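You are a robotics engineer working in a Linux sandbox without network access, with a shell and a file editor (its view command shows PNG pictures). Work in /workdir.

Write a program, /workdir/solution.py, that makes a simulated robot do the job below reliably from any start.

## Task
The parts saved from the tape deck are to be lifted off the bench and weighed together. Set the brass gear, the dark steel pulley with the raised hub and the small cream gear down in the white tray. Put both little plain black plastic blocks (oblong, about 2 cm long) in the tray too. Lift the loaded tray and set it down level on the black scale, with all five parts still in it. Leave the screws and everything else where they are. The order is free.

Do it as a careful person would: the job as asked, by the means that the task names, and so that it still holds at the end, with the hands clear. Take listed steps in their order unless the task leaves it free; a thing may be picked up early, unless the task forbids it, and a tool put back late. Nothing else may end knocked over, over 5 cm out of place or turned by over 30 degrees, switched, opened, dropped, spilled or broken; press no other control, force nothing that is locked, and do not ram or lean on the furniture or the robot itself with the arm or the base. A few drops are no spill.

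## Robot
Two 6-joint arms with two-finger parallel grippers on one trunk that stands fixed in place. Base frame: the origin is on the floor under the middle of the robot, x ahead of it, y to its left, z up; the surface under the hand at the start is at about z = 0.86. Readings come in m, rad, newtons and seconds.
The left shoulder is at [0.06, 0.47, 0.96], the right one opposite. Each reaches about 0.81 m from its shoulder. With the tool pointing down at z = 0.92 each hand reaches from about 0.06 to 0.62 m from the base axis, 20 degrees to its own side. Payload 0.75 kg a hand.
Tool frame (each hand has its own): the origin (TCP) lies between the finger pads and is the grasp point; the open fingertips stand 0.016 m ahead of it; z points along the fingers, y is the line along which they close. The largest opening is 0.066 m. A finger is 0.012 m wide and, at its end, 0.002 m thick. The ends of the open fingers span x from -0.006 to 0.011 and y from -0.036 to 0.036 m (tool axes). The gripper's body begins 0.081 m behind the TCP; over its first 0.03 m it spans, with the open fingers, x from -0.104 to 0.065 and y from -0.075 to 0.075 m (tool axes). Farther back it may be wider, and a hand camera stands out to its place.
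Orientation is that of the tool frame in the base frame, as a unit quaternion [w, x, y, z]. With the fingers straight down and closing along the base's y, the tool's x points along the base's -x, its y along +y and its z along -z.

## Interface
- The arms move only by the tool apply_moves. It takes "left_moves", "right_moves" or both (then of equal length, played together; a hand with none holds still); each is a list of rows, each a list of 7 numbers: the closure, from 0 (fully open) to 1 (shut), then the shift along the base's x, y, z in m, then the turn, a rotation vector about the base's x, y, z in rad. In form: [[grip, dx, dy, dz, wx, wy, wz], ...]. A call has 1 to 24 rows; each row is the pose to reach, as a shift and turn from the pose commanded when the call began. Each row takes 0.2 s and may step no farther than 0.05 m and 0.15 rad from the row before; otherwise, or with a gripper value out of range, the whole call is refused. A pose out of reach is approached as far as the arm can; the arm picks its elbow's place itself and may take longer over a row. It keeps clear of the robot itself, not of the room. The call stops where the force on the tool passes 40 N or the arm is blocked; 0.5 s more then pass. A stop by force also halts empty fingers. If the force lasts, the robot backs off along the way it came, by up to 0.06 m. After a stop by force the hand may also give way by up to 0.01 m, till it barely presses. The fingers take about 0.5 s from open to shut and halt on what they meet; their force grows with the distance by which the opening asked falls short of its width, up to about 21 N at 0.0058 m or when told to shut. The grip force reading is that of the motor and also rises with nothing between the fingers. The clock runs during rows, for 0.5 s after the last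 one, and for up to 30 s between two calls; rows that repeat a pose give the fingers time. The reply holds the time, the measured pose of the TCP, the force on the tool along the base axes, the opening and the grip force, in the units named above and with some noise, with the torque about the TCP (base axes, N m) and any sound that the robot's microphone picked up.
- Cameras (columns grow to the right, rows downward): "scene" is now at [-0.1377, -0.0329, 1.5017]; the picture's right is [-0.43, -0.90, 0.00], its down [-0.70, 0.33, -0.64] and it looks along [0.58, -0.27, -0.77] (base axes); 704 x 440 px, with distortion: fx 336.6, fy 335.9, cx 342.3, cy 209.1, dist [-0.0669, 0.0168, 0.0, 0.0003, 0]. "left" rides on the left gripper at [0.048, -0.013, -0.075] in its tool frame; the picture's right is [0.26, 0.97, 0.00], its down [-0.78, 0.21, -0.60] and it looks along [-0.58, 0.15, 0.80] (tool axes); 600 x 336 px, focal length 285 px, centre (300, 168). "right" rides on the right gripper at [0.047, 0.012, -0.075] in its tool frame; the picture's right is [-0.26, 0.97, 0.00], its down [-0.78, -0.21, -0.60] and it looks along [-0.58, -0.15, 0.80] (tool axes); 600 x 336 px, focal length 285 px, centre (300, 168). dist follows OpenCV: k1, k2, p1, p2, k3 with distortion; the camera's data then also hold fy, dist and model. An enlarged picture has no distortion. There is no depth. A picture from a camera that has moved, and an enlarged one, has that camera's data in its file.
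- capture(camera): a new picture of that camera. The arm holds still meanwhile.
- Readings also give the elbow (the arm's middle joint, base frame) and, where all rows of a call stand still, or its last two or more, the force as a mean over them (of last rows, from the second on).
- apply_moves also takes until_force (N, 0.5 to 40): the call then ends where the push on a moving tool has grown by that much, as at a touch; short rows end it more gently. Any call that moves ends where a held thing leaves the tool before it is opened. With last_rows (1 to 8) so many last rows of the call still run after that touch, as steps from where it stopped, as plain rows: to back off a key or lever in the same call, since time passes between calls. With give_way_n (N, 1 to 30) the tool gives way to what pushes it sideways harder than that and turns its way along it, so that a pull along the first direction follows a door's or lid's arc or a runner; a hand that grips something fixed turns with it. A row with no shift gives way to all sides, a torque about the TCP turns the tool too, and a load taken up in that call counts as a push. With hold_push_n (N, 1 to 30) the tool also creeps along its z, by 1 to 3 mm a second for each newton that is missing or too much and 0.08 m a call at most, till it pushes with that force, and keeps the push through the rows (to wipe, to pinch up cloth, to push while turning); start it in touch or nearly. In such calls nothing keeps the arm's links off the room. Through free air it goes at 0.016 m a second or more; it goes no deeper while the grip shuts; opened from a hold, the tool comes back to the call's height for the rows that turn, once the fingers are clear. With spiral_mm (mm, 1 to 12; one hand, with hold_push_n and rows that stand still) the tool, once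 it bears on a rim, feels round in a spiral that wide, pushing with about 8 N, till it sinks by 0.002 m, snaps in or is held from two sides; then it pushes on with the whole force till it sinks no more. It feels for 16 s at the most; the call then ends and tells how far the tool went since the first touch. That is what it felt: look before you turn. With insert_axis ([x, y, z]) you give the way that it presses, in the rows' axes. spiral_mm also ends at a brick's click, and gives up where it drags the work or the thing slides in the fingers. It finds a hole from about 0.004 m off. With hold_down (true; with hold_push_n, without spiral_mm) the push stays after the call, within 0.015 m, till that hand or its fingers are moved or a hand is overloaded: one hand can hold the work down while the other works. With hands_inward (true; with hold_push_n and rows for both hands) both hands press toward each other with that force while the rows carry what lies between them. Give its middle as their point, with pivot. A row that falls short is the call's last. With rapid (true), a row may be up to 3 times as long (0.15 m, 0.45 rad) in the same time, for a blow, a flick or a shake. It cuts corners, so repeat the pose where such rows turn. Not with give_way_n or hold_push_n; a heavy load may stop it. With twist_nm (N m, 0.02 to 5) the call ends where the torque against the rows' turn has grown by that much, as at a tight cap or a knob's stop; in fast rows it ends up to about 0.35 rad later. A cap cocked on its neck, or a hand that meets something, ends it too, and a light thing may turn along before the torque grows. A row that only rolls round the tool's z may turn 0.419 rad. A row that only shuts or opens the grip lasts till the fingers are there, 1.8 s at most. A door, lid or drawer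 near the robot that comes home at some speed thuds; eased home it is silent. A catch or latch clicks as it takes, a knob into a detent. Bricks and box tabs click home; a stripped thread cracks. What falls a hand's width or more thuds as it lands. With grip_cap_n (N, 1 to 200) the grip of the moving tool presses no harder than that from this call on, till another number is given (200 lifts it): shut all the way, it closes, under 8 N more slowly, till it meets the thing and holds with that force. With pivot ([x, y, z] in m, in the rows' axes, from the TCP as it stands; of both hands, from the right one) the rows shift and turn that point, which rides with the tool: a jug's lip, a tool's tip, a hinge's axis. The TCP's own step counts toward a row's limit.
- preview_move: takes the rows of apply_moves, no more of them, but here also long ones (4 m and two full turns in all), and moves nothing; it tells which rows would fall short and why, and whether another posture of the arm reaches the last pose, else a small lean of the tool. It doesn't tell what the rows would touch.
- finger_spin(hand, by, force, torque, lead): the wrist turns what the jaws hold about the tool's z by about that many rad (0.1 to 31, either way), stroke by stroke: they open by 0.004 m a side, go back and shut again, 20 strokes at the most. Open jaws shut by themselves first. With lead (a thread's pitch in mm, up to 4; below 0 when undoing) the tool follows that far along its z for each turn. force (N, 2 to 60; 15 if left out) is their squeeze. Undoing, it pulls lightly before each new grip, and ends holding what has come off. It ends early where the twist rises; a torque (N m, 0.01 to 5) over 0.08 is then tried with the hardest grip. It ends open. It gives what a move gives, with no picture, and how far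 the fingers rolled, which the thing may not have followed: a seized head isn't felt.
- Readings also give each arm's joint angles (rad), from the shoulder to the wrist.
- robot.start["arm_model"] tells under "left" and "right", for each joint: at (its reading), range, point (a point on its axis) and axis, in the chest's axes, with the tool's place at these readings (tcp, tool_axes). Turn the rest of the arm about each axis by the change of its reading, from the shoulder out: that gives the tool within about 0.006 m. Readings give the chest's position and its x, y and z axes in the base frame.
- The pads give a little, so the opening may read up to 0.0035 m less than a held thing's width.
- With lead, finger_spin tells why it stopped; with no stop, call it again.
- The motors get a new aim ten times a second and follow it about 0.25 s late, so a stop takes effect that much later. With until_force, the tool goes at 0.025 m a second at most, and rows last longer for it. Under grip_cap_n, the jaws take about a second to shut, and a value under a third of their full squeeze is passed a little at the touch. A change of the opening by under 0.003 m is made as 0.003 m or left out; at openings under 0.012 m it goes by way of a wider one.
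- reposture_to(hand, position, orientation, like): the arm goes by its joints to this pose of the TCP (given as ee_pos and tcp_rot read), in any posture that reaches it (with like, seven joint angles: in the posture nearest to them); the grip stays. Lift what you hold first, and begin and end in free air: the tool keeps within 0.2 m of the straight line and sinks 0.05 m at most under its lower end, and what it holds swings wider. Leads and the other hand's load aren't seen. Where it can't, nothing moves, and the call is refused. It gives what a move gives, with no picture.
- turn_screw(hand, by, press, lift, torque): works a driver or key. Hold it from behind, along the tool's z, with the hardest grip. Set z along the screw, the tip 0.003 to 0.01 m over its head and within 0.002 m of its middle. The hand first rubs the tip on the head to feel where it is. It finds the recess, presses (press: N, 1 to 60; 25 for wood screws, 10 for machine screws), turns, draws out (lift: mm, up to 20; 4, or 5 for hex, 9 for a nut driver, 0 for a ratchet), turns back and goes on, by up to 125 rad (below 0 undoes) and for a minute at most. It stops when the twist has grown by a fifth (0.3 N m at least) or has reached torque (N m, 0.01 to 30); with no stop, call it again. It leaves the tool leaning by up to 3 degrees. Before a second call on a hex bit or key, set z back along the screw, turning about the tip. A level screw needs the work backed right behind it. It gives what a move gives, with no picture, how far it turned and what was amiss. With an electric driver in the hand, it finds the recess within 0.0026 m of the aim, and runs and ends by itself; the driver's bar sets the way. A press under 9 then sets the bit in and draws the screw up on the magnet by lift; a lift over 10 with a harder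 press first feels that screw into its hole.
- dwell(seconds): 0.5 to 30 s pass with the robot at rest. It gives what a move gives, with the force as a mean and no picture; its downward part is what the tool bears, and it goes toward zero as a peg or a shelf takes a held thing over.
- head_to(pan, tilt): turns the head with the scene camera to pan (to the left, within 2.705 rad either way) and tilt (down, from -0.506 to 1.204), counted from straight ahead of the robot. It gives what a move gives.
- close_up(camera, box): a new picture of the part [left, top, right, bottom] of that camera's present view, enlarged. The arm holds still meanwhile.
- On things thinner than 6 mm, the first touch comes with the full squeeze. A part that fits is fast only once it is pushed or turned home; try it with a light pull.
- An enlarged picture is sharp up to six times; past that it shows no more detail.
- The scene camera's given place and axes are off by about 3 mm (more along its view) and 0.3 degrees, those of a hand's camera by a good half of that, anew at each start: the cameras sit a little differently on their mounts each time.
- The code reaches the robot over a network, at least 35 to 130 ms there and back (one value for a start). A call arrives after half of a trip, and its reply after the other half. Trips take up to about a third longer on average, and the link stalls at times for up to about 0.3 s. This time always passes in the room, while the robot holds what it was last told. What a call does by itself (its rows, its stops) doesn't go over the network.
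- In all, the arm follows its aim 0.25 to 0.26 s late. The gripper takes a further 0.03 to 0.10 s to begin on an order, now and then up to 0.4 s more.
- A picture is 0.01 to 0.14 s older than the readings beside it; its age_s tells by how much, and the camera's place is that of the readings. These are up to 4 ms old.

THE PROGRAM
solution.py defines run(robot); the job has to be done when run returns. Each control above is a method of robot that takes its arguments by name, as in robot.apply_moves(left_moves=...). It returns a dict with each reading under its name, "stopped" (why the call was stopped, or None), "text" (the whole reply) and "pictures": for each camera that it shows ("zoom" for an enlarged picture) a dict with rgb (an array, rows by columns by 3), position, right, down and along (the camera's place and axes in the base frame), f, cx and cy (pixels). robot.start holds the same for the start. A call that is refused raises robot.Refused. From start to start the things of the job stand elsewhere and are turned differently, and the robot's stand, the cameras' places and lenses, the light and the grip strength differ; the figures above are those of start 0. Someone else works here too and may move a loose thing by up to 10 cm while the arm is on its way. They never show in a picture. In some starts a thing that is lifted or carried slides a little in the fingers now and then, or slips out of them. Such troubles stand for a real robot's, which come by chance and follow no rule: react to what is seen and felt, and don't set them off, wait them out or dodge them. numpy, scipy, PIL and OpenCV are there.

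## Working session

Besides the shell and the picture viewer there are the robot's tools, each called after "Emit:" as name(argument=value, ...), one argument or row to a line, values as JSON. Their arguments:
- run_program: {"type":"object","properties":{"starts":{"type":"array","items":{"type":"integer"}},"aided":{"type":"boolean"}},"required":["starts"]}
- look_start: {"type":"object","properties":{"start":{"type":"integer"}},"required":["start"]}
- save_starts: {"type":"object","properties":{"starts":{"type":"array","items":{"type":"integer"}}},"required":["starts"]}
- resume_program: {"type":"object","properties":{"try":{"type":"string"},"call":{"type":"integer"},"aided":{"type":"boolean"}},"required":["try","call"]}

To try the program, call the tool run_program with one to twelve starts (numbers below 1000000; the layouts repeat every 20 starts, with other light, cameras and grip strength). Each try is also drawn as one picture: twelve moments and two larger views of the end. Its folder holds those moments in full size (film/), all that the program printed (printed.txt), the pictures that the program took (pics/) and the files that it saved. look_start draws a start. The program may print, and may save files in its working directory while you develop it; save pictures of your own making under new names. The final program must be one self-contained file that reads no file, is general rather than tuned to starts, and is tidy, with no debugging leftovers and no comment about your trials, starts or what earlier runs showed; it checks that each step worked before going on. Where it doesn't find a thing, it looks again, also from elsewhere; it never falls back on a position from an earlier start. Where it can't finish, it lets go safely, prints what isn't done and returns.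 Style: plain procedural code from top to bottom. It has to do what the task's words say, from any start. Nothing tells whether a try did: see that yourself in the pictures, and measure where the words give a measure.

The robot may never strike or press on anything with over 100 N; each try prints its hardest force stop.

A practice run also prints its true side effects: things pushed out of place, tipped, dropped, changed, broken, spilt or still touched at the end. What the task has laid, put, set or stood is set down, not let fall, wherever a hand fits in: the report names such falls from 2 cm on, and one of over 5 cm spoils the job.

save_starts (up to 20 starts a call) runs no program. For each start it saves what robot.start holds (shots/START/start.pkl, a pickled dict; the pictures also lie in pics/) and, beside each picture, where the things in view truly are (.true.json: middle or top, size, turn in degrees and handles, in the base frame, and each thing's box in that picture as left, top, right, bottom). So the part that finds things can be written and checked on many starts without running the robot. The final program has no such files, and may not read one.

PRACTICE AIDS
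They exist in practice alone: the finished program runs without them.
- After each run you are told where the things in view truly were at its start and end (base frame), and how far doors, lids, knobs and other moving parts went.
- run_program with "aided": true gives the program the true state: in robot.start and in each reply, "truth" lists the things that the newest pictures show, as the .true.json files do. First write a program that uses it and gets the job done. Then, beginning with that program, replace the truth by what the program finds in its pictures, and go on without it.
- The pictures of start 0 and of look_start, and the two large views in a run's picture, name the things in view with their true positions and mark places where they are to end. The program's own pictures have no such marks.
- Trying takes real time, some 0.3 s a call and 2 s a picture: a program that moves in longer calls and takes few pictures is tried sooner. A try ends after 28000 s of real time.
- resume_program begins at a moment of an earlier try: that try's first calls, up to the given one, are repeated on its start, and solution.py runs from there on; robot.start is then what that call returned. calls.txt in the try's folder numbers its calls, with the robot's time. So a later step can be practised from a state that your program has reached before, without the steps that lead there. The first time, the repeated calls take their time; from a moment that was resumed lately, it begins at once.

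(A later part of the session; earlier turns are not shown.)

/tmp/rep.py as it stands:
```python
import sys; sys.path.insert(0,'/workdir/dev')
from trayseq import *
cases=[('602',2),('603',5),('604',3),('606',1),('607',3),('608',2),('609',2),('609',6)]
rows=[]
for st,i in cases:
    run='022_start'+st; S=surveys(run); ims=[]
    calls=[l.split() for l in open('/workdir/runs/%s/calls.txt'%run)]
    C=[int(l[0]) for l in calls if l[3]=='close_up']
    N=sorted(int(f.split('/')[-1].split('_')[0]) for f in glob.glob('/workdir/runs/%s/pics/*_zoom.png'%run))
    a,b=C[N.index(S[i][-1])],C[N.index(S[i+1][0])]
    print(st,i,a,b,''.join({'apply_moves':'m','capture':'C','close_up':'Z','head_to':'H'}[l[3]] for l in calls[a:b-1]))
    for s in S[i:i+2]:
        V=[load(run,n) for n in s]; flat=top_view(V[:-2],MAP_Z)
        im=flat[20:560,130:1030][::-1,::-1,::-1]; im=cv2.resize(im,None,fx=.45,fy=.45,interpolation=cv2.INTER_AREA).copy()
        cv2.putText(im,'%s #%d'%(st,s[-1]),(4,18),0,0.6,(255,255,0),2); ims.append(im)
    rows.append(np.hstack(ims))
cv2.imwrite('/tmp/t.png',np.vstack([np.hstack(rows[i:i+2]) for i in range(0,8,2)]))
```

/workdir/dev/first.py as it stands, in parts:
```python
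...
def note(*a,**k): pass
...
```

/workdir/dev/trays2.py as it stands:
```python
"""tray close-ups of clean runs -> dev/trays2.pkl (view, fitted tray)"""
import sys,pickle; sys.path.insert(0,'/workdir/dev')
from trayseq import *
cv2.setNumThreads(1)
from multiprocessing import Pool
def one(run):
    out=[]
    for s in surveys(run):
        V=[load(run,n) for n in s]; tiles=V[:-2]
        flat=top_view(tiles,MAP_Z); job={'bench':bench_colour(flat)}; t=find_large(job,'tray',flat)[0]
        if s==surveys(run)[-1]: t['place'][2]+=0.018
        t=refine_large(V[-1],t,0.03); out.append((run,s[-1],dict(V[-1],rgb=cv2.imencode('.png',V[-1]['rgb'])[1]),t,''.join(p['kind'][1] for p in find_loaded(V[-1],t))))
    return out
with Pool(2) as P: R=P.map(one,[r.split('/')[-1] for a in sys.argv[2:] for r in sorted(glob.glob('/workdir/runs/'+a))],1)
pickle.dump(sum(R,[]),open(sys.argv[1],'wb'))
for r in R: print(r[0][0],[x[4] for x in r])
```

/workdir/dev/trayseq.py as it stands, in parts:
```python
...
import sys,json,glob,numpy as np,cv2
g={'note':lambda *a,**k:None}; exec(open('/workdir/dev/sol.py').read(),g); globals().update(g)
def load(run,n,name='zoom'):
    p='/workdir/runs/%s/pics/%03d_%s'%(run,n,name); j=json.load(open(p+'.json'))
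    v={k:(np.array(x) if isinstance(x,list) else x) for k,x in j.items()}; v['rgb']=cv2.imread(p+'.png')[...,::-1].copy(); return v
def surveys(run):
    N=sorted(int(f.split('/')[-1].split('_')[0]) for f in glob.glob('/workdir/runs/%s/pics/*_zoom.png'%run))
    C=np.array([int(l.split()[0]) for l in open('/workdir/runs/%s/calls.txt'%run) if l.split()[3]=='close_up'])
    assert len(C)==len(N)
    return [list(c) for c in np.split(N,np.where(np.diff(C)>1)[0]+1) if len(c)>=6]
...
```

Emit:
run_program(
  starts=[610,611,612,613,614,615,616,617,618,619],
)

```text
start 610: the program ran to its end; ended at 335 s after 333 calls; force stops 0; side effects: none; picture: runs/028_start610/film.png
truly, at the start (base frame, m): brass gear middle [0.289, 0.081, 0.866], turned -73.0 degrees; drip tray top [0.281, -0.103, 0.863], turned 153.0 degrees; drive pulley middle [0.35, 0.225, 0.867], turned -93.0 degrees; nylon pinion middle [0.406, 0.13, 0.866], turned -179.0 degrees; catch block middle [0.489, -0.136, 0.864], turned 130.0 degrees; drip tray middle [0.281, -0.103, 0.868], turned 153.0 degrees; catch block middle [0.295, 0.023, 0.864], turned -112.0 degrees; parts scale middle [0.345, -0.336, 0.869], turned 180.0 degrees; parts scale tare button middle [0.29, -0.25, 0.879], slid to -0.0 (shut 0.0, open 0.002); 3 x 10 mm flange screw middle [0.535, -0.173, 0.863], turned 41.0 degrees; push rivet middle [0.524, -0.144, 0.863], turned -37.0 degrees; 3 x 8 mm flange screw middle [0.524, -0.132, 0.863], turned 158.0 degrees; wire basket middle [0.38, 0.35, 0.894], turned -90.0 degrees; thin panel nut middle [0.539, -0.148, 0.861], turned -72.0 degrees; stripped tape transport middle [0.515, 0.05, 0.868], turned -87.0 degrees; 3.5 x 8 mm mushroom head screw middle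 [0.549, -0.153, 0.863], turned -58.0 degrees
truly, at the end (base frame, m): brass gear middle [0.388, -0.346, 0.888], turned -116.0 degrees; drip tray top [0.345, -0.35, 0.881], turned 180.0 degrees; drive pulley middle [0.301, -0.354, 0.889], turned -107.0 degrees; nylon pinion middle [0.351, -0.368, 0.888], turned -138.0 degrees; catch block middle [0.397, -0.389, 0.886], turned -173.0 degrees; drip tray middle [0.345, -0.35, 0.886], turned 180.0 degrees; catch block middle [0.319, -0.314, 0.886], turned -89.0 degrees; parts scale middle [0.345, -0.336, 0.869], turned 180.0 degrees; wire basket middle [0.38, 0.35, 0.894], turned -90.0 degrees; felt oil applicator middle [0.28, -0.71, 0.886], turned -90.0 degrees; bath start key middle [0.498, 0.515, 0.901], slid to -0.0 (shut 0.0, open 0.002); jug of deionised water middle [0.34, 0.77, 0.994], turned 0.0 degrees; input selector middle [0.525, -0.57, 0.891], turned to -55.0 degrees (shut -55.0, open 55.0); parts scale tare button middle [0.29, -0.25, 0.879], slid to -0.0 (shut 0.0, open 0.002); bath timer middle [0.492, 0.61, 0.895], turned to 0.0 degrees (shut -45.0, open 45.0); bath lid middle [0.568, 0.56, 0.992], turned to -0.0 degrees (shut 0.0, open 100.0)
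truly, parts that move: parts scale tare button slides from 0 (shut) to 2 (open) mm: -0 at the start, -0 to -0 on the way, -0 at the end; bath start key slides from 0 (shut) to 2 (open) mm: -0 at the start, -0 to -0 on the way, -0 at the end; bath timer turns from -45 (shut) to 45 (open) degrees: 0 at the start, 0 to 0 on the way, 0 at the end; bath lid turns from 0 (shut) to 100 (open) degrees: -0 at the start, -0 to -0 on the way, -0 at the end; input selector turns from -55 (shut) to 55 (open) degrees: -55 at the start, -55 to -55 on the way, -55 at the end; volume knob turns from -135 (shut) to 135 (open) degrees: -135 at the start, -135 to -135 on the way, -135 at the end
The tray stands on the scale with all five parts in it.

start 611: the program ran to its end; ended at 321 s after 305 calls; force stops 0; side effects: none; picture: runs/028_start611/film.png
truly, at the start (base frame, m): brass gear middle [0.258, 0.11, 0.866], turned 12.0 degrees; drip tray top [0.277, -0.097, 0.863], turned -84.0 degrees; drive pulley middle [0.394, 0.178, 0.867], turned -176.0 degrees; nylon pinion middle [0.465, 0.174, 0.866], turned 27.0 degrees; catch block middle [0.434, -0.082, 0.864], turned -99.0 degrees; drip tray middle [0.277, -0.097, 0.868], turned -84.0 degrees; catch block middle [0.398, -0.062, 0.864], turned 135.0 degrees; parts scale middle [0.313, -0.424, 0.869], turned -11.0 degrees; 3 x 10 mm flange screw middle [0.535, -0.173, 0.863], turned 41.0 degrees; push rivet middle [0.524, -0.144, 0.863], turned -37.0 degrees; thin panel nut middle [0.539, -0.148, 0.861], turned -72.0 degrees; 3.5 x 8 mm mushroom head screw middle [0.549, -0.153, 0.863], turned -58.0 degrees; universal joint middle [0.556, -0.141, 0.867], turned 86.0 degrees; joint yoke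 middle [0.569, -0.147, 0.867], turned to 2.2 degrees (shut -40.0, open 40.0); screw dish middle [0.535, -0.37, 0.881], turned -90.0 degrees; stripped tape transport middle [0.515, 0.05, 0.868], turned -87.0 degrees
truly, at the end (base frame, m): brass gear middle [0.273, -0.412, 0.888], turned -91.0 degrees; drip tray top [0.313, -0.411, 0.881], turned 168.0 degrees; drive pulley middle [0.354, -0.407, 0.889], turned 29.0 degrees; nylon pinion middle [0.311, -0.407, 0.888], turned -113.0 degrees; catch block middle [0.345, -0.45, 0.886], turned 163.0 degrees; drip tray middle [0.313, -0.411, 0.886], turned 168.0 degrees; catch block middle [0.279, -0.363, 0.886], turned -16.0 degrees; parts scale middle [0.313, -0.424, 0.869], turned -11.0 degrees; parts scale tare button middle [0.35, -0.519, 0.879], slid to -0.0 (shut 0.0, open 0.002); wire basket middle [0.38, 0.35, 0.894], turned -90.0 degrees; felt oil applicator middle [0.28, -0.71, 0.886], turned -90.0 degrees; bath start key middle [0.498, 0.515, 0.901], slid to -0.0 (shut 0.0, open 0.002); jug of deionised water middle [0.34, 0.77, 0.994], turned 0.0 degrees; bath timer middle [0.492, 0.61, 0.895], turned to 0.0 degrees (shut -45.0, open 45.0); bath lid middle [0.568, 0.56, 0.992], turned to -0.0 degrees (shut 0.0, open 100.0); input selector middle [0.525, -0.57, 0.891], turned to -55.0 degrees (shut -55.0, open 55.0)
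truly, parts that move: joint yoke turns from -40 (shut) to 40 (open) degrees: 2.2 at the start, 2.2 to 2.2 on the way, 2.2 at the end; parts scale tare button slides from 0 (shut) to 2 (open) mm: -0 at the start, -0 to -0 on the way, -0 at the end; bath lid turns from 0 (shut) to 100 (open) degrees: -0 at the start, -0 to -0 on the way, -0 at the end; input selector turns from -55 (shut) to 55 (open) degrees: -55 at the start, -55 to -55 on the way, -55 at the end; volume knob turns from -135 (shut) to 135 (open) degrees: -135 at the start, -135 to -135 on the way, -135 at the end; bath start key slides from 0 (shut) to 2 (open) mm: -0 at the start, -0 to -0 on the way, -0 at the end; bath timer turns from -45 (shut) to 45 (open) degrees: 0 at the start, 0 to 0 on the way, 0 at the end; dryer start key slides from 0 (shut) to 2 (open) mm: -0 at the start, -0 to -0 on the way, -0 at the end
The tray stands on the scale with all five parts in it.

start 612: the program ran to its end; ended at 311 s after 311 calls; force stops 0; side effects: none; picture: runs/028_start612/film.png
truly, at the start (base frame, m): brass gear middle [0.253, 0.136, 0.866], turned -129.0 degrees; drip tray top [0.303, -0.093, 0.863], turned -169.0 degrees; drive pulley middle [0.375, 0.182, 0.867], turned -54.0 degrees; nylon pinion middle [0.394, 0.116, 0.866], turned -9.0 degrees; catch block middle [0.453, -0.102, 0.864], turned 140.0 degrees; drip tray middle [0.303, -0.093, 0.868], turned -169.0 degrees; catch block middle [0.324, 0.05, 0.864], turned 128.0 degrees; parts scale middle [0.331, -0.404, 0.869], turned -9.0 degrees; push rivet middle [0.524, -0.144, 0.863], turned -37.0 degrees; 3.5 x 10 mm tapping screw middle [0.517, -0.079, 0.862], turned 167.0 degrees; 3 x 10 mm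 flange screw middle [0.535, -0.173, 0.863], turned 41.0 degrees; thin panel nut middle [0.539, -0.148, 0.861], turned -72.0 degrees; thin panel nut middle [0.524, -0.056, 0.861], turned -70.0 degrees; 4.5 x 6 mm washer screw middle [0.547, -0.117, 0.866], turned -127.0 degrees; universal joint middle [0.556, -0.141, 0.867], turned 86.0 degrees; stripped tape transport middle [0.515, 0.05, 0.868], turned -87.0 degrees
truly, at the end (base frame, m): brass gear middle [0.296, -0.399, 0.888], turned 158.0 degrees; drip tray top [0.339, -0.394, 0.881], turned 171.0 degrees; drive pulley middle [0.371, -0.401, 0.889], turned -94.0 degrees; nylon pinion middle [0.315, -0.361, 0.888], turned -71.0 degrees; catch block middle [0.371, -0.44, 0.886], turned 178.0 degrees; drip tray middle [0.339, -0.394, 0.886], turned 171.0 degrees; catch block middle [0.4, -0.382, 0.886], turned 109.0 degrees; parts scale middle [0.331, -0.404, 0.869], turned -9.0 degrees; parts scale tare button middle [0.372, -0.497, 0.879], slid to -0.0 (shut 0.0, open 0.002); wire basket middle [0.38, 0.35, 0.894], turned -90.0 degrees; felt oil applicator middle [0.28, -0.71, 0.886], turned -90.0 degrees; bath start key middle [0.498, 0.515, 0.901], slid to -0.0 (shut 0.0, open 0.002); jug of deionised water middle [0.34, 0.77, 0.994], turned 0.0 degrees; input selector middle [0.525, -0.57, 0.891], turned to -55.0 degrees (shut -55.0, open 55.0); bath timer middle [0.492, 0.61, 0.895], turned to 0.0 degrees (shut -45.0, open 45.0); bath lid middle [0.568, 0.56, 0.992], turned to -0.0 degrees (shut 0.0, open 100.0)
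truly, parts that move: bath start key slides from 0 (shut) to 2 (open) mm: -0 at the start, -0 to -0 on the way, -0 at the end; parts scale tare button slides from 0 (shut) to 2 (open) mm: -0 at the start, -0 to -0 on the way, -0 at the end; bath timer turns from -45 (shut) to 45 (open) degrees: 0 at the start, 0 to 0 on the way, 0 at the end; bath lid turns from 0 (shut) to 100 (open) degrees: -0 at the start, -0 to -0 on the way, -0 at the end; input selector turns from -55 (shut) to 55 (open) degrees: -55 at the start, -55 to -55 on the way, -55 at the end; volume knob turns from -135 (shut) to 135 (open) degrees: -135 at the start, -135 to -135 on the way, -135 at the end
The tray stands on the scale with all five parts in it.

start 613: the program ran to its end; ended at 382 s after 363 calls; force stops 0; side effects: none; picture: runs/028_start613/film.png
truly, at the start (base frame, m): brass gear middle [0.419, 0.265, 0.866], turned 52.0 degrees; drip tray top [0.358, -0.044, 0.863], turned -109.0 degrees; drive pulley middle [0.298, 0.239, 0.867], turned -6.0 degrees; nylon pinion middle [0.559, 0.174, 0.866], turned 156.0 degrees; catch block middle [0.527, 0.008, 0.864], turned -92.0 degrees; drip tray middle [0.358, -0.044, 0.868], turned -109.0 degrees; catch block middle [0.445, 0.088, 0.864], turned -173.0 degrees; parts scale middle [0.354, -0.339, 0.869], turned -68.0 degrees; wire basket middle [0.43, 0.4, 0.894], turned -90.0 degrees; stripped tape transport middle [0.565, 0.1, 0.868], turned -87.0 degrees; sponge middle [0.56, 0.38, 0.876]; 4.5 x 6 mm washer screw middle [0.597, -0.067, 0.866], turned -127.0 degrees; channel bracket middle [0.609, 0.019, 0.864], turned -81.0 degrees; universal joint middle [0.606, -0.091, 0.867], turned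 86.0 degrees; 5 x 6 mm washer screw middle [0.603, -0.058, 0.865], turned -167.0 degrees; parts scale tare button middle [0.294, -0.422, 0.879], slid to -0.0 (shut 0.0, open 0.002)
truly, at the end (base frame, m): brass gear middle [0.384, -0.363, 0.888], turned 42.0 degrees; drip tray top [0.357, -0.332, 0.881], turned -69.0 degrees; drive pulley middle [0.332, -0.299, 0.889], turned 24.0 degrees; nylon pinion middle [0.374, -0.292, 0.888], turned -110.0 degrees; catch block middle [0.361, -0.326, 0.886], turned -63.0 degrees; drip tray middle [0.357, -0.332, 0.886], turned -69.0 degrees; catch block middle [0.339, -0.371, 0.886], turned -167.0 degrees; parts scale middle [0.354, -0.339, 0.869], turned -68.0 degrees; parts scale tare button middle [0.294, -0.422, 0.879], slid to -0.0 (shut 0.0, open 0.002); felt oil applicator middle [0.33, -0.66, 0.886], turned -90.0 degrees; wire basket middle [0.43, 0.4, 0.894], turned -90.0 degrees; tin of oiled felt middle [0.43, -0.705, 0.866], turned -90.0 degrees; bath start key middle [0.548, 0.565, 0.901], slid to -0.0 (shut 0.0, open 0.002); flat screwdriver middle [0.525, -0.63, 0.875], turned -87.0 degrees; input selector middle [0.575, -0.52, 0.891], turned to -55.0 degrees (shut -55.0, open 55.0); jug of deionised water middle [0.39, 0.82, 0.994], turned 0.0 degrees
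truly, parts that move: parts scale tare button slides from 0 (shut) to 2 (open) mm: -0 at the start, -0 to -0 on the way, -0 at the end; bath start key slides from 0 (shut) to 2 (open) mm: -0 at the start, -0 to -0 on the way, -0 at the end; bath timer turns from -45 (shut) to 45 (open) degrees: 0 at the start, 0 to 0 on the way, 0 at the end; input selector turns from -55 (shut) to 55 (open) degrees: -55 at the start, -55 to -55 on the way, -55 at the end; volume knob turns from -135 (shut) to 135 (open) degrees: -135 at the start, -135 to -135 on the way, -135 at the end
The tray stands on the scale with all five parts in it.

start 614: the program ran to its end; ended at 350 s after 318 calls; force stops 0; side effects: none; picture: runs/028_start614/film.png
truly, at the start (base frame, m): brass gear middle [0.337, 0.136, 0.866], turned 177.0 degrees; drip tray top [0.335, -0.034, 0.863], turned 65.0 degrees; drive pulley middle [0.284, 0.306, 0.867], turned 157.0 degrees; nylon pinion middle [0.531, 0.196, 0.866], turned -115.0 degrees; catch block middle [0.515, -0.016, 0.864], turned 171.0 degrees; drip tray middle [0.335, -0.034, 0.868], turned 65.0 degrees; catch block middle [0.421, 0.163, 0.864], turned -174.0 degrees; parts scale middle [0.37, -0.297, 0.869], turned -173.0 degrees; parts scale tare button middle [0.305, -0.218, 0.879], slid to -0.0 (shut 0.0, open 0.002); wire basket middle [0.43, 0.4, 0.894], turned -90.0 degrees; sponge middle [0.56, 0.38, 0.876]; stripped tape transport middle [0.565, 0.1, 0.868], turned -87.0 degrees; 4.5 x 6 mm washer screw middle [0.597, -0.067, 0.866], turned -127.0 degrees; 5 x 6 mm washer screw middle [0.603, -0.058, 0.865], turned -167.0 degrees; universal joint middle [0.606, -0.091, 0.867], turned 86.0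 degrees; channel bracket middle [0.609, 0.019, 0.864], turned -81.0 degrees
truly, at the end (base frame, m): brass gear middle [0.344, -0.321, 0.888], turned 85.0 degrees; drip tray top [0.37, -0.31, 0.881], turned 6.0 degrees; drive pulley middle [0.401, -0.297, 0.889], turned 74.0 degrees; nylon pinion middle [0.414, -0.345, 0.888], turned -117.0 degrees; catch block middle [0.319, -0.343, 0.886], turned -164.0 degrees; drip tray middle [0.37, -0.31, 0.886], turned 6.0 degrees; catch block middle [0.317, -0.293, 0.886], turned -174.0 degrees; parts scale middle [0.37, -0.297, 0.869], turned -173.0 degrees; felt oil applicator middle [0.33, -0.66, 0.886], turned -90.0 degrees; wire basket middle [0.43, 0.4, 0.894], turned -90.0 degrees; tin of oiled felt middle [0.43, -0.705, 0.866], turned -90.0 degrees; bath start key middle [0.548, 0.565, 0.901], slid to -0.0 (shut 0.0, open 0.002); flat screwdriver middle [0.525, -0.63, 0.875], turned -87.0 degrees; parts scale tare button middle [0.305, -0.218, 0.879], slid to -0.0 (shut 0.0, open 0.002); input selector middle [0.575, -0.52, 0.891], turned to -55.0 degrees (shut -55.0, open 55.0); volume knob middle [0.575, -0.585, 0.891], turned to -135.0 degrees (shut -135.0, open 135.0)
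truly, parts that move: parts scale tare button slides from 0 (shut) to 2 (open) mm: -0 at the start, -0 to -0 on the way, -0 at the end; bath start key slides from 0 (shut) to 2 (open) mm: -0 at the start, -0 to -0 on the way, -0 at the end; input selector turns from -55 (shut) to 55 (open) degrees: -55 at the start, -55 to -55 on the way, -55 at the end; volume knob turns from -135 (shut) to 135 (open) degrees: -135 at the start, -135 to -135 on the way, -135 at the end; joint yoke turns from -40 (shut) to 40 (open) degrees: 2.2 at the start, 2.2 to 2.2 on the way, 2.2 at the end; bath timer turns from -45 (shut) to 45 (open) degrees: 0 at the start, 0 to 0 on the way, 0 at the end; bath lid turns from 0 (shut) to 100 (open) degrees: -0 at the start, -0 to -0 on the way, -0 at the end
The tray stands on the scale with all five parts in it.

start 615: the program ran to its end; ended at 316 s after 311 calls; force stops 0; side effects: none; picture: runs/028_start615/film.png
truly, at the start (base frame, m): brass gear middle [0.238, 0.184, 0.866], turned 171.0 degrees; drip tray top [0.299, -0.138, 0.863], turned 109.0 degrees; drive pulley middle [0.328, 0.217, 0.867], turned 151.0 degrees; nylon pinion middle [0.266, 0.105, 0.866], turned 79.0 degrees; catch block middle [0.605, -0.132, 0.864], turned -159.0 degrees; drip tray middle [0.299, -0.138, 0.868], turned 109.0 degrees; catch block middle [0.408, -0.016, 0.864], turned 52.0 degrees; parts scale middle [0.32, -0.363, 0.869], turned 1.0 degrees; 3 x 10 mm flange screw middle [0.535, -0.173, 0.863], turned 41.0 degrees; push rivet middle [0.524, -0.144, 0.863], turned -37.0 degrees; 3 x 8 mm tapping screw middle [0.544, -0.18, 0.862], turned -37.0 degrees; thin panel nut middle [0.539, -0.148, 0.861],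 turned -72.0 degrees; parts scale tare button middle [0.376, -0.448, 0.879], slid to -0.0 (shut 0.0, open 0.002); 3.5 x 8 mm mushroom head screw middle [0.549, -0.153, 0.863], turned -58.0 degrees; universal joint middle [0.556, -0.141, 0.867], turned 86.0 degrees; screw dish middle [0.535, -0.37, 0.881], turned -90.0 degrees
truly, at the end (base frame, m): brass gear middle [0.282, -0.355, 0.888], turned 50.0 degrees; drip tray top [0.325, -0.349, 0.881], turned 0.0 degrees; drive pulley middle [0.364, -0.334, 0.889], turned -19.0 degrees; nylon pinion middle [0.322, -0.367, 0.888], turned -7.0 degrees; catch block middle [0.37, -0.377, 0.886], turned 110.0 degrees; drip tray middle [0.325, -0.349, 0.886], turned 0.0 degrees; catch block middle [0.281, -0.312, 0.886], turned -94.0 degrees; parts scale middle [0.32, -0.363, 0.869], turned 1.0 degrees; parts scale tare button middle [0.376, -0.448, 0.879], slid to -0.0 (shut 0.0, open 0.002); wire basket middle [0.38, 0.35, 0.894], turned -90.0 degrees; felt oil applicator middle [0.28, -0.71, 0.886], turned -90.0 degrees; bath start key middle [0.498, 0.515, 0.901], slid to -0.0 (shut 0.0, open 0.002); input selector middle [0.525, -0.57, 0.891], turned to -55.0 degrees (shut -55.0, open 55.0); bath timer middle [0.492, 0.61, 0.895], turned to 0.0 degrees (shut -45.0, open 45.0); bath lid middle [0.568, 0.56, 0.992], turned to -0.0 degrees (shut 0.0, open 100.0); flat screwdriver middle [0.475, -0.68, 0.875], turned -87.0 degrees
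truly, parts that move: parts scale tare button slides from 0 (shut) to 2 (open) mm: -0 at the start, -0 to -0 on the way, -0 at the end; bath start key slides from 0 (shut) to 2 (open) mm: -0 at the start, -0 to -0 on the way, -0 at the end; bath timer turns from -45 (shut) to 45 (open) degrees: 0 at the start, 0 to 0 on the way, 0 at the end; bath lid turns from 0 (shut) to 100 (open) degrees: -0 at the start, -0 to -0 on the way, -0 at the end; input selector turns from -55 (shut) to 55 (open) degrees: -55 at the start, -55 to -55 on the way, -55 at the end; volume knob turns from -135 (shut) to 135 (open) degrees: -135 at the start, -135 to -135 on the way, -135 at the end; joint yoke turns from -40 (shut) to 40 (open) degrees: 2.2 at the start, 2.2 to 2.2 on the way, 2.2 at the end; test key slides from 0 (shut) to 2 (open) mm: -0 at the start, -0 to -0 on the way, -0 at the end
The tray stands on the scale with all five parts in it.

start 616: the program ran to its end; ended at 411 s after 386 calls; force stops 0; side effects: none; picture: runs/028_start616/film.png
truly, at the start (base frame, m): brass gear middle [0.395, 0.042, 0.866], turned -113.0 degrees; drip tray top [0.396, -0.088, 0.863], turned -172.0 degrees; drive pulley middle [0.318, 0.235, 0.867], turned 135.0 degrees; nylon pinion middle [0.539, 0.233, 0.866], turned -155.0 degrees; catch block middle [0.537, -0.106, 0.864], turned 175.0 degrees; drip tray middle [0.396, -0.088, 0.868], turned -172.0 degrees; catch block middle [0.422, 0.14, 0.864], turned 176.0 degrees; parts scale middle [0.346, -0.323, 0.869], turned -108.0 degrees; parts scale tare button middle [0.247, -0.349, 0.879], slid to -0.0 (shut 0.0, open 0.002); stripped tape transport middle [0.565, 0.1, 0.868], turned -87.0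 degrees; wire basket middle [0.43, 0.4, 0.894], turned -90.0 degrees; channel bracket middle [0.609, 0.019, 0.864], turned -81.0 degrees; 4.5 x 6 mm washer screw middle [0.597, -0.067, 0.866], turned -127.0 degrees; universal joint middle [0.606, -0.091, 0.867], turned 86.0 degrees; 5 x 6 mm washer screw middle [0.603, -0.058, 0.865], turned -167.0 degrees; joint yoke middle [0.619, -0.097, 0.867], turned to 2.2 degrees (shut -40.0, open 40.0)
truly, at the end (base frame, m): brass gear middle [0.356, -0.372, 0.888], turned -95.0 degrees; drip tray top [0.359, -0.327, 0.881], turned -108.0 degrees; drive pulley middle [0.36, -0.294, 0.889], turned 166.0 degrees; nylon pinion middle [0.32, -0.347, 0.888], turned -129.0 degrees; catch block middle [0.373, -0.333, 0.886], turned -88.0 degrees; drip tray middle [0.359, -0.327, 0.886], turned -108.0 degrees; catch block middle [0.408, -0.3, 0.886], turned -101.0 degrees; parts scale middle [0.346, -0.323, 0.869], turned -108.0 degrees; parts scale tare button middle [0.247, -0.349, 0.879], slid to -0.0 (shut 0.0, open 0.002); felt oil applicator middle [0.33, -0.66, 0.886], turned -90.0 degrees; wire basket middle [0.43, 0.4, 0.894], turned -90.0 degrees; tin of oiled felt middle [0.43, -0.705, 0.866], turned -90.0 degrees; flat screwdriver middle [0.525, -0.63, 0.875], turned -87.0 degrees; bath start key middle [0.548, 0.565, 0.901], slid to -0.0 (shut 0.0, open 0.002); input selector middle [0.575, -0.52, 0.891], turned to -55.0 degrees (shut -55.0, open 55.0); volume knob middle [0.575, -0.585, 0.891], turned to -135.0 degrees (shut -135.0, open 135.0)
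truly, parts that move: parts scale tare button slides from 0 (shut) to 2 (open) mm: -0 at the start, -0 to -0 on the way, -0 at the end; joint yoke turns from -40 (shut) to 40 (open) degrees: 2.2 at the start, 2.2 to 2.2 on the way, 2.2 at the end; bath start key slides from 0 (shut) to 2 (open) mm: -0 at the start, -0 to -0 on the way, -0 at the end; bath lid turns from 0 (shut) to 100 (open) degrees: -0 at the start, -0 to -0 on the way, -0 at the end; input selector turns from -55 (shut) to 55 (open) degrees: -55 at the start, -55 to -55 on the way, -55 at the end; volume knob turns from -135 (shut) to 135 (open) degrees: -135 at the start, -135 to -135 on the way, -135 at the end; bath timer turns from -45 (shut) to 45 (open) degrees: 0 at the start, 0 to 0 on the way, 0 at the end
The tray stands on the scale with all five parts in it.

start 617: the program ran to its end; ended at 445 s after 403 calls; force stops 0; side effects: none; picture: runs/028_start617/film.png
truly, at the start (base frame, m): brass gear middle [0.219, 0.185, 0.866], turned -157.0 degrees; drip tray top [0.308, -0.091, 0.863], turned -86.0 degrees; drive pulley middle [0.381, 0.198, 0.867], turned 171.0 degrees; nylon pinion middle [0.406, 0.096, 0.866], turned -138.0 degrees; drip tray middle [0.308, -0.091, 0.868], turned -86.0 degrees; catch block middle [0.356, 0.142, 0.864], turned 149.0 degrees; parts scale middle [0.31, -0.327, 0.869], turned -15.0 degrees; push rivet middle [0.524, -0.094, 0.863], turned -37.0 degrees; 3 x 8 mm flange screw middle [0.524, -0.082, 0.863], turned 158.0 degrees; 3 x 10 mm flange screw middle [0.535, -0.123, 0.863], turned 41.0 degrees; stripped tape transport middle [0.515, 0.1, 0.868], turned -87.0 degrees; thin panel nut middle [0.539, -0.098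, 0.861], turned -72.0 degrees; 3.5 x 8 mm mushroom head screw middle [0.549, -0.103, 0.863], turned -58.0 degrees; universal joint middle [0.556, -0.091, 0.867], turned 86.0 degrees; 4.5 x 6 mm washer screw middle [0.547, -0.067, 0.866], turned -127.0 degrees; wire basket middle [0.38, 0.4, 0.894], turned -90.0 degrees
truly, at the end (base frame, m): brass gear middle [0.264, -0.309, 0.888], turned 73.0 degrees; drip tray top [0.316, -0.312, 0.881], turned 164.0 degrees; drive pulley middle [0.355, -0.315, 0.889], turned 23.0 degrees; nylon pinion middle [0.307, -0.291, 0.888], turned 28.0 degrees; catch block middle [0.345, -0.351, 0.886], turned 84.0 degrees; drip tray middle [0.316, -0.312, 0.886], turned 164.0 degrees; catch block middle [0.306, -0.328, 0.886], turned 97.0 degrees; parts scale middle [0.31, -0.327, 0.869], turned -15.0 degrees; parts scale tare button middle [0.342, -0.424, 0.879], slid to -0.0 (shut 0.0, open 0.002); wire basket middle [0.38, 0.4, 0.894], turned -90.0 degrees; felt oil applicator middle [0.28, -0.66, 0.886], turned -90.0 degrees; bath start key middle [0.498, 0.565, 0.901], slid to -0.0 (shut 0.0, open 0.002); flat screwdriver middle [0.475, -0.63, 0.875], turned -87.0 degrees; input selector middle [0.525, -0.52, 0.891], turned to -55.0 degrees (shut -55.0, open 55.0); tin of oiled felt middle [0.38, -0.705, 0.866], turned -90.0 degrees; volume knob middle [0.525, -0.585, 0.891], turned to -135.0 degrees (shut -135.0, open 135.0)
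truly, parts that move: bath start key slides from 0 (shut) to 2 (open) mm: -0 at the start, -0 to -0 on the way, -0 at the end; parts scale tare button slides from 0 (shut) to 2 (open) mm: -0 at the start, -0 to -0 on the way, -0 at the end; input selector turns from -55 (shut) to 55 (open) degrees: -55 at the start, -55 to -55 on the way, -55 at the end; volume knob turns from -135 (shut) to 135 (open) degrees: -135 at the start, -135 to -135 on the way, -135 at the end; bath timer turns from -45 (shut) to 45 (open) degrees: 0 at the start, 0 to 0 on the way, 0 at the end; bath lid turns from 0 (shut) to 100 (open) degrees: -0 at the start, -0 to -0 on the way, -0 at the end
The tray stands on the scale with all five parts in it.

start 618: the program ran to its end; ended at 348 s after 339 calls; force stops 0; side effects: none; picture: runs/028_start618/film.png
truly, at the start (base frame, m): brass gear middle [0.324, 0.211, 0.866], turned 78.0 degrees; drip tray top [0.362, -0.034, 0.863], turned -76.0 degrees; drive pulley middle [0.454, 0.285, 0.867], turned 172.0 degrees; nylon pinion middle [0.509, 0.189, 0.866], turned -8.0 degrees; catch block middle [0.549, -0.152, 0.864], turned 90.0 degrees; drip tray middle [0.362, -0.034, 0.868], turned -76.0 degrees; catch block middle [0.482, -0.039, 0.864], turned 12.0 degrees; parts scale middle [0.36, -0.312, 0.869], turned 137.0 degrees; parts scale tare button middle [0.378, -0.211, 0.879], slid to -0.0 (shut 0.0, open 0.002); stripped tape transport middle [0.565, 0.1, 0.868], turned -87.0 degrees; wire basket middle [0.43, 0.4, 0.894], turned -90.0 degrees; channel bracket middle [0.609, 0.019, 0.864], turned -81.0 degrees; sponge middle [0.56, 0.38, 0.876]; 5 x 6 mm washer screw middle [0.603, -0.058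, 0.865], turned -167.0 degrees; 4.5 x 6 mm washer screw middle [0.597, -0.067, 0.866], turned -127.0 degrees; universal joint middle [0.606, -0.091, 0.867], turned 86.0 degrees
truly, at the end (base frame, m): brass gear middle [0.317, -0.313, 0.888], turned -83.0 degrees; drip tray top [0.352, -0.335, 0.881], turned 139.0 degrees; drive pulley middle [0.391, -0.352, 0.889], turned -6.0 degrees; nylon pinion middle [0.344, -0.349, 0.888], turned -150.0 degrees; catch block middle [0.346, -0.275, 0.886], turned -42.0 degrees; drip tray middle [0.352, -0.335, 0.886], turned 139.0 degrees; catch block middle [0.363, -0.396, 0.886], turned 146.0 degrees; parts scale middle [0.36, -0.312, 0.869], turned 138.0 degrees; felt oil applicator middle [0.33, -0.66, 0.886], turned -90.0 degrees; wire basket middle [0.43, 0.4, 0.894], turned -90.0 degrees; tin of oiled felt middle [0.43, -0.705, 0.866], turned -90.0 degrees; bath start key middle [0.548, 0.565, 0.901], slid to -0.0 (shut 0.0, open 0.002); flat screwdriver middle [0.525, -0.63, 0.875], turned -87.0 degrees; input selector middle [0.575, -0.52, 0.891], turned to -55.0 degrees (shut -55.0, open 55.0); parts scale tare button middle [0.378, -0.211, 0.879], slid to -0.0 (shut 0.0, open 0.002); volume knob middle [0.575, -0.585, 0.891], turned to -135.0 degrees (shut -135.0, open 135.0)
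truly, parts that move: parts scale tare button slides from 0 (shut) to 2 (open) mm: -0 at the start, -0 to -0 on the way, -0 at the end; bath start key slides from 0 (shut) to 2 (open) mm: -0 at the start, -0 to -0 on the way, -0 at the end; bath lid turns from 0 (shut) to 100 (open) degrees: -0 at the start, -0 to -0 on the way, -0 at the end; input selector turns from -55 (shut) to 55 (open) degrees: -55 at the start, -55 to -55 on the way, -55 at the end; volume knob turns from -135 (shut) to 135 (open) degrees: -135 at the start, -135 to -135 on the way, -135 at the end; joint yoke turns from -40 (shut) to 40 (open) degrees: 2.2 at the start, 2.2 to 2.2 on the way, 2.2 at the end; bath timer turns from -45 (shut) to 45 (open) degrees: 0 at the start, 0 to 0 on the way, 0 at the end; joint cross turns from -40 (shut) to 40 (open) degrees: -30.9 at the start, -30.9 to -30.9 on the way, -30.9 at the end
The tray stands on the scale with all five parts in it.

start 619: the program ran to its end; ended at 369 s after 347 calls; force stops 0; side effects: none; picture: runs/028_start619/film.png
truly, at the start (base frame, m): brass gear middle [0.381, 0.132, 0.866], turned -170.0 degrees; drip tray top [0.379, -0.091, 0.863], turned 176.0 degrees; drive pulley middle [0.502, 0.152, 0.867], turned -68.0 degrees; nylon pinion middle [0.29, 0.105, 0.866], turned 115.0 degrees; catch block middle [0.513, -0.038, 0.864], turned 28.0 degrees; drip tray middle [0.379, -0.091, 0.868], turned 176.0 degrees; catch block middle [0.536, -0.121, 0.864], turned -168.0 degrees; parts scale middle [0.39, -0.316, 0.869], turned 9.0 degrees; parts scale tare button middle [0.457, -0.393, 0.879], slid to -0.0 (shut 0.0, open 0.002); push rivet middle [0.574, -0.144, 0.863], turned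 -37.0 degrees; 3 x 10 mm flange screw middle [0.585, -0.173, 0.863], turned 41.0 degrees; wire basket middle [0.43, 0.35, 0.894], turned -90.0 degrees; thin panel nut middle [0.589, -0.148, 0.861], turned -72.0 degrees; 3.5 x 8 mm mushroom head screw middle [0.599, -0.153, 0.863], turned -58.0 degrees; stripped tape transport middle [0.565, 0.05, 0.868], turned -87.0 degrees; universal joint middle [0.606, -0.141, 0.867], turned 86.0 degrees
truly, at the end (base frame, m): brass gear middle [0.348, -0.335, 0.888], turned 179.0 degrees; drip tray top [0.386, -0.305, 0.881], turned -171.0 degrees; drive pulley middle [0.417, -0.313, 0.889], turned -92.0 degrees; nylon pinion middle [0.357, -0.296, 0.888], turned 135.0 degrees; catch block middle [0.45, -0.348, 0.886], turned 9.0 degrees; drip tray middle [0.386, -0.305, 0.886], turned -171.0 degrees; catch block middle [0.467, -0.341, 0.886], turned 85.0 degrees; parts scale middle [0.39, -0.316, 0.869], turned 9.0 degrees; felt oil applicator middle [0.33, -0.71, 0.886], turned -90.0 degrees; parts scale tare button middle [0.457, -0.393, 0.879], slid to -0.0 (shut 0.0, open 0.002); wire basket middle [0.43, 0.35, 0.894], turned -90.0 degrees; jug of deionised water middle [0.39, 0.77, 0.994], turned 0.0 degrees; bath start key middle [0.548, 0.515, 0.901], slid to -0.0 (shut 0.0, open 0.002); bath timer middle [0.542, 0.61, 0.895], turned to 0.0 degrees (shut -45.0, open 45.0); bath lid middle [0.618, 0.56, 0.992], turned to -0.0 degrees (shut 0.0, open 100.0); tin of oiled felt middle [0.43, -0.755, 0.866], turned -90.0 degrees
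truly, parts that move: parts scale tare button slides from 0 (shut) to 2 (open) mm: -0 at the start, -0 to -0 on the way, -0 at the end; bath start key slides from 0 (shut) to 2 (open) mm: -0 at the start, -0 to -0 on the way, -0 at the end; bath timer turns from -45 (shut) to 45 (open) degrees: 0 at the start, 0 to 0 on the way, 0 at the end; input selector turns from -55 (shut) to 55 (open) degrees: -55 at the start, -55 to -55 on the way, -55 at the end; bath lid turns from 0 (shut) to 100 (open) degrees: -0 at the start, -0 to -0 on the way, -0 at the end
The tray stands on the scale with all five parts in it.
```

```bash
cd /workdir; cat > /tmp/chk.py <<'E'
import numpy as np
R={610:((.345,-.35,180),(.345,-.336,180),[(.388,-.346),(.301,-.354),(.351,-.368),(.397,-.389),(.319,-.314)]),
611:((.313,-.411,168),(.313,-.424,-11),[(.273,-.412),(.354,-.407),(.311,-.407),(.345,-.45),(.279,-.363)]),
612:((.339,-.394,171),(.331,-.404,-9),[(.296,-.399),(.371,-.401),(.315,-.361),(.371,-.44),(.4,-.382)]),
613:((.357,-.332,-69),(.354,-.339,-68),[(.384,-.363),(.332,-.299),(.374,-.292),(.361,-.326),(.339,-.371)]),
614:((.37,-.31,6),(.37,-.297,-173),[(.344,-.321),(.401,-.297),(.414,-.345),(.319,-.343),(.317,-.293)]),
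615:((.325,-.349,0),(.32,-.363,1),[(.282,-.355),(.364,-.334),(.322,-.367),(.37,-.377),(.281,-.312)]),
616:((.359,-.327,-108),(.346,-.323,-108),[(.356,-.372),(.36,-.294),(.32,-.347),(.373,-.333),(.408,-.3)]),
617:((.316,-.312,164),(.31,-.327,-15),[(.264,-.309),(.355,-.315),(.307,-.291),(.345,-.351),(.306,-.328)]),
618:((.352,-.335,139),(.36,-.312,138),[(.317,-.313),(.391,-.352),(.344,-.349),(.346,-.275),(.363,-.396)]),
619:((.386,-.305,-171),(.39,-.316,9),[(.348,-.335),(.417,-.313),(.357,-.296),(.45,-.348),(.467,-.341)])}
def loc(f,p):
    a=np.radians(f[2]); d=np.array(p[:2])-f[:2]; return np.round(1000*np.array([d[0]*np.cos(a)+d[1]*np.sin(a),-d[0]*np.sin(a)+d[1]*np.cos(a)])).astype(int)
for k,(t,s,P) in R.items():
    L=np.array([loc(t,p) for p in P]); print(k,'tray on scale (mm)',loc(s,t),'parts max |x|,|y|',np.abs(L).max(0),'(tray half 85,60)')
E
python3 /tmp/chk.py; python3 dev/trays2.py /tmp/tr28.pkl '028_*' 2>&1 | tail -12
cat > /tmp/ends.py <<'E'
import sys; sys.path.insert(0,'/workdir/dev')
from trayseq import *
ims=[]
for st in range(610,620):
    run='028_start%d'%st; v=load(run,surveys(run)[-1][-1]); h,w=v['rgb'].shape[:2]
    im=cv2.resize(v['rgb'][:,max(w//2-260,0):w//2+260,::-1],(312,264),interpolation=cv2.INTER_AREA).copy(); cv2.putText(im,str(st),(4,18),0,0.6,(255,255,0),2); ims.append(im)
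cv2.imwrite('/tmp/ends.png',np.vstack([np.hstack(ims[:5]),np.hstack(ims[5:])]))
E
python3 /tmp/ends.py
```

```text
610 tray on scale (mm) [ 0 14] parts max |x|,|y| [52 39] (tray half 85,60)
611 tray on scale (mm) [-2 13] parts max |x|,|y| [43 40] (tray half 85,60)
612 tray on scale (mm) [ 6 11] parts max |x|,|y| [58 40] (tray half 85,60)
613 tray on scale (mm) [-5  5] parts max |x|,|y| [40 31] (tray half 85,60)
614 tray on scale (mm) [ 2 13] parts max |x|,|y| [54 39] (tray half 85,60)
615 tray on scale (mm) [ 5 14] parts max |x|,|y| [45 37] (tray half 85,60)
616 tray on scale (mm) [ 0 14] parts max |x|,|y| [44 38] (tray half 85,60)
617 tray on scale (mm) [ 2 16] parts max |x|,|y| [51 29] (tray half 85,60)
618 tray on scale (mm) [-9 22] parts max |x|,|y| [48 41] (tray half 85,60)
619 tray on scale (mm) [-2 11] parts max |x|,|y| [74 52] (tray half 85,60)
028_start610 ['', 'u', 'eu', 'eui', 'euil', 'euil', 'euill', 'euill']
028_start611 ['', 'u', 'eu', 'eui', 'euil', 'euill', 'euill']
028_start612 ['', 'u', 'eu', 'eui', 'euil', 'euill', 'euill']
028_start613 ['', '', 'u', 'eu', 'eui', 'euil', 'euil', 'euill', 'euill']
028_start614 ['', 'u', 'eu', 'eui', 'euil', 'euill', 'euill']
028_start615 ['', 'u', 'eu', 'eui', 'euil', 'euill', 'euill']
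028_start616 ['', 'u', 'u', 'eu', 'eui', 'eui', 'euil', 'euill', 'euill']
028_start617 ['', 'u', 'u', 'eu', 'eui', 'euil', 'euil', 'euill', 'euill']
028_start618 ['', 'u', 'eu', 'eui', 'euil', 'euill', 'euill']
028_start619 ['', 'u', 'u', 'eu', 'eui', 'euil', 'euill', 'euill', 'euill']
```

View /tmp/ends.png

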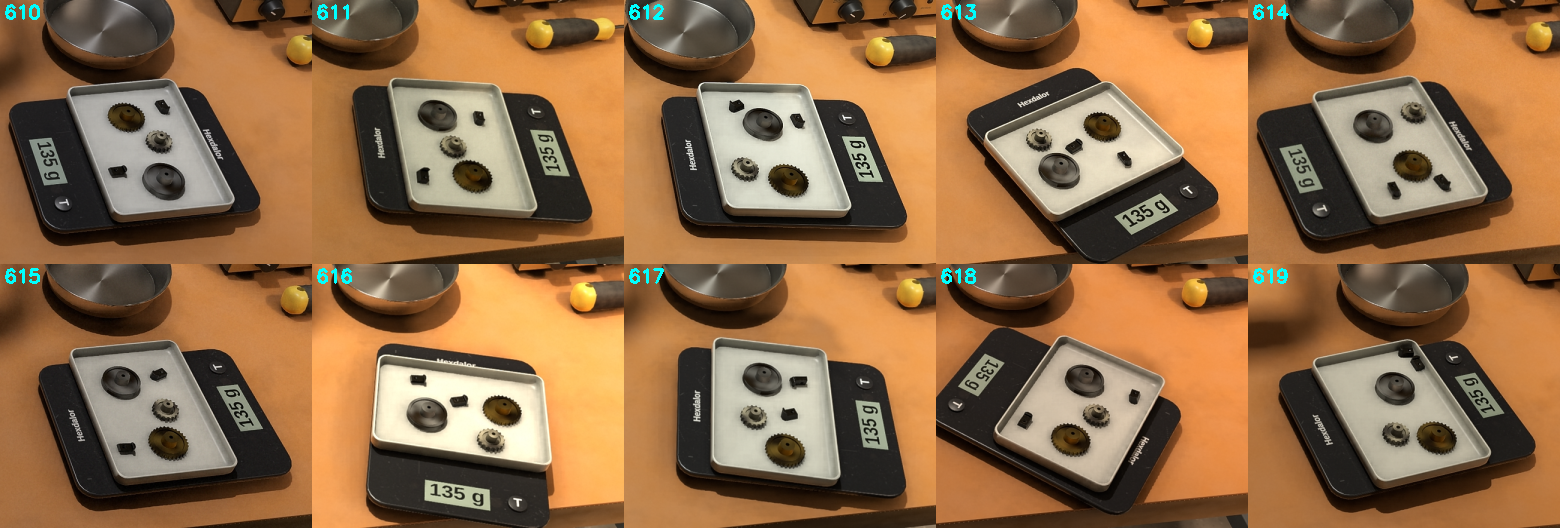

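```bash
cd /workdir; sed -e "s/^cases=.*/cases=[('610',4),('613',0),('613',5),('616',1),('616',4),('617',1),('617',5),('619',1),('619',6),('619',7)]/" -e "s/022_start/028_start/" -e "s/range(0,8,2)/range(0,10,2)/" /tmp/rep.py > /tmp/rep2.py; python3 /tmp/rep2.py
```

```text
610 4 227 237 mmmCmmmmm
613 0 12 28 mCmCmZmmmCmmmmm
613 5 217 264 mCmCmZmmmmCmmmmmmmmmmCmmmmmmmmmmmmmmCmmmmmmmmm
616 1 65 83 mCmCmZmmmmCmmmmmm
616 4 186 225 mmmCmmmmmmmmmmCmmmmmmmZmmmmmmmmmmmmmmm
617 1 66 88 mmmCmmmmmmmmmmCmmmmmm
617 5 252 301 mCmCmZmmmmCmmmmmmmmmmCmmmmmmmmmmmmmmCmmmmmmmmmmm
619 1 66 76 mmmCmmmmm
619 6 276 300 mmmZmmmmmmmmmmmmmmmmmmm
619 7 307 340 mmmZmmmmmmmmmmmmmmZmmmmmmmmmmmmm
```

View /tmp/t.png

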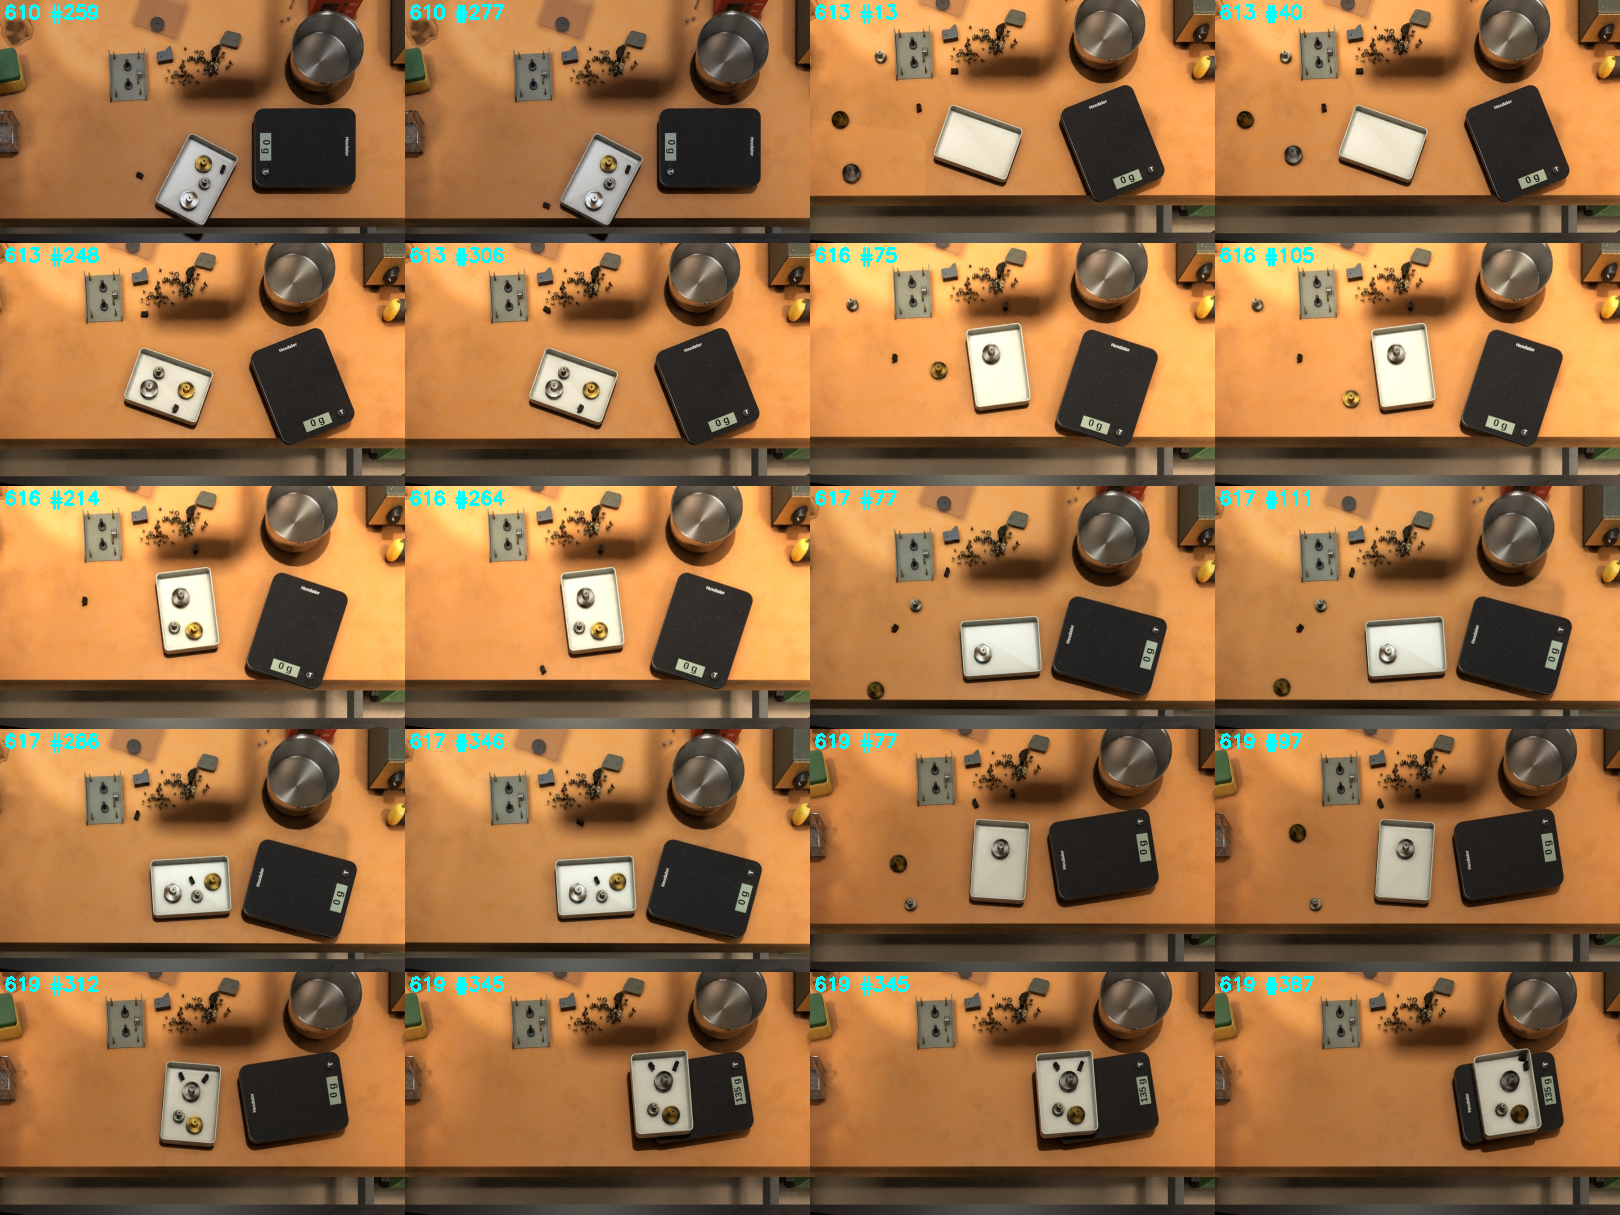

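```bash
cd /workdir; cmp solution.py runs/028_start619/solution.py && cmp solution.py runs/022_start600/solution.py && echo "identical to the file of both 10-start runs"; python3 -m py_compile solution.py && echo compiles; grep -c "note(\|open(\|pickle\|truth" solution.py; grep -n "^import\|^from" solution.py
```

```text
identical to the file of both 10-start runs
compiles
0
7:import cv2
8:import numpy as np
9:from scipy import ndimage
10:from scipy.optimize import least_squares
11:from scipy.spatial.transform import Rotation
```

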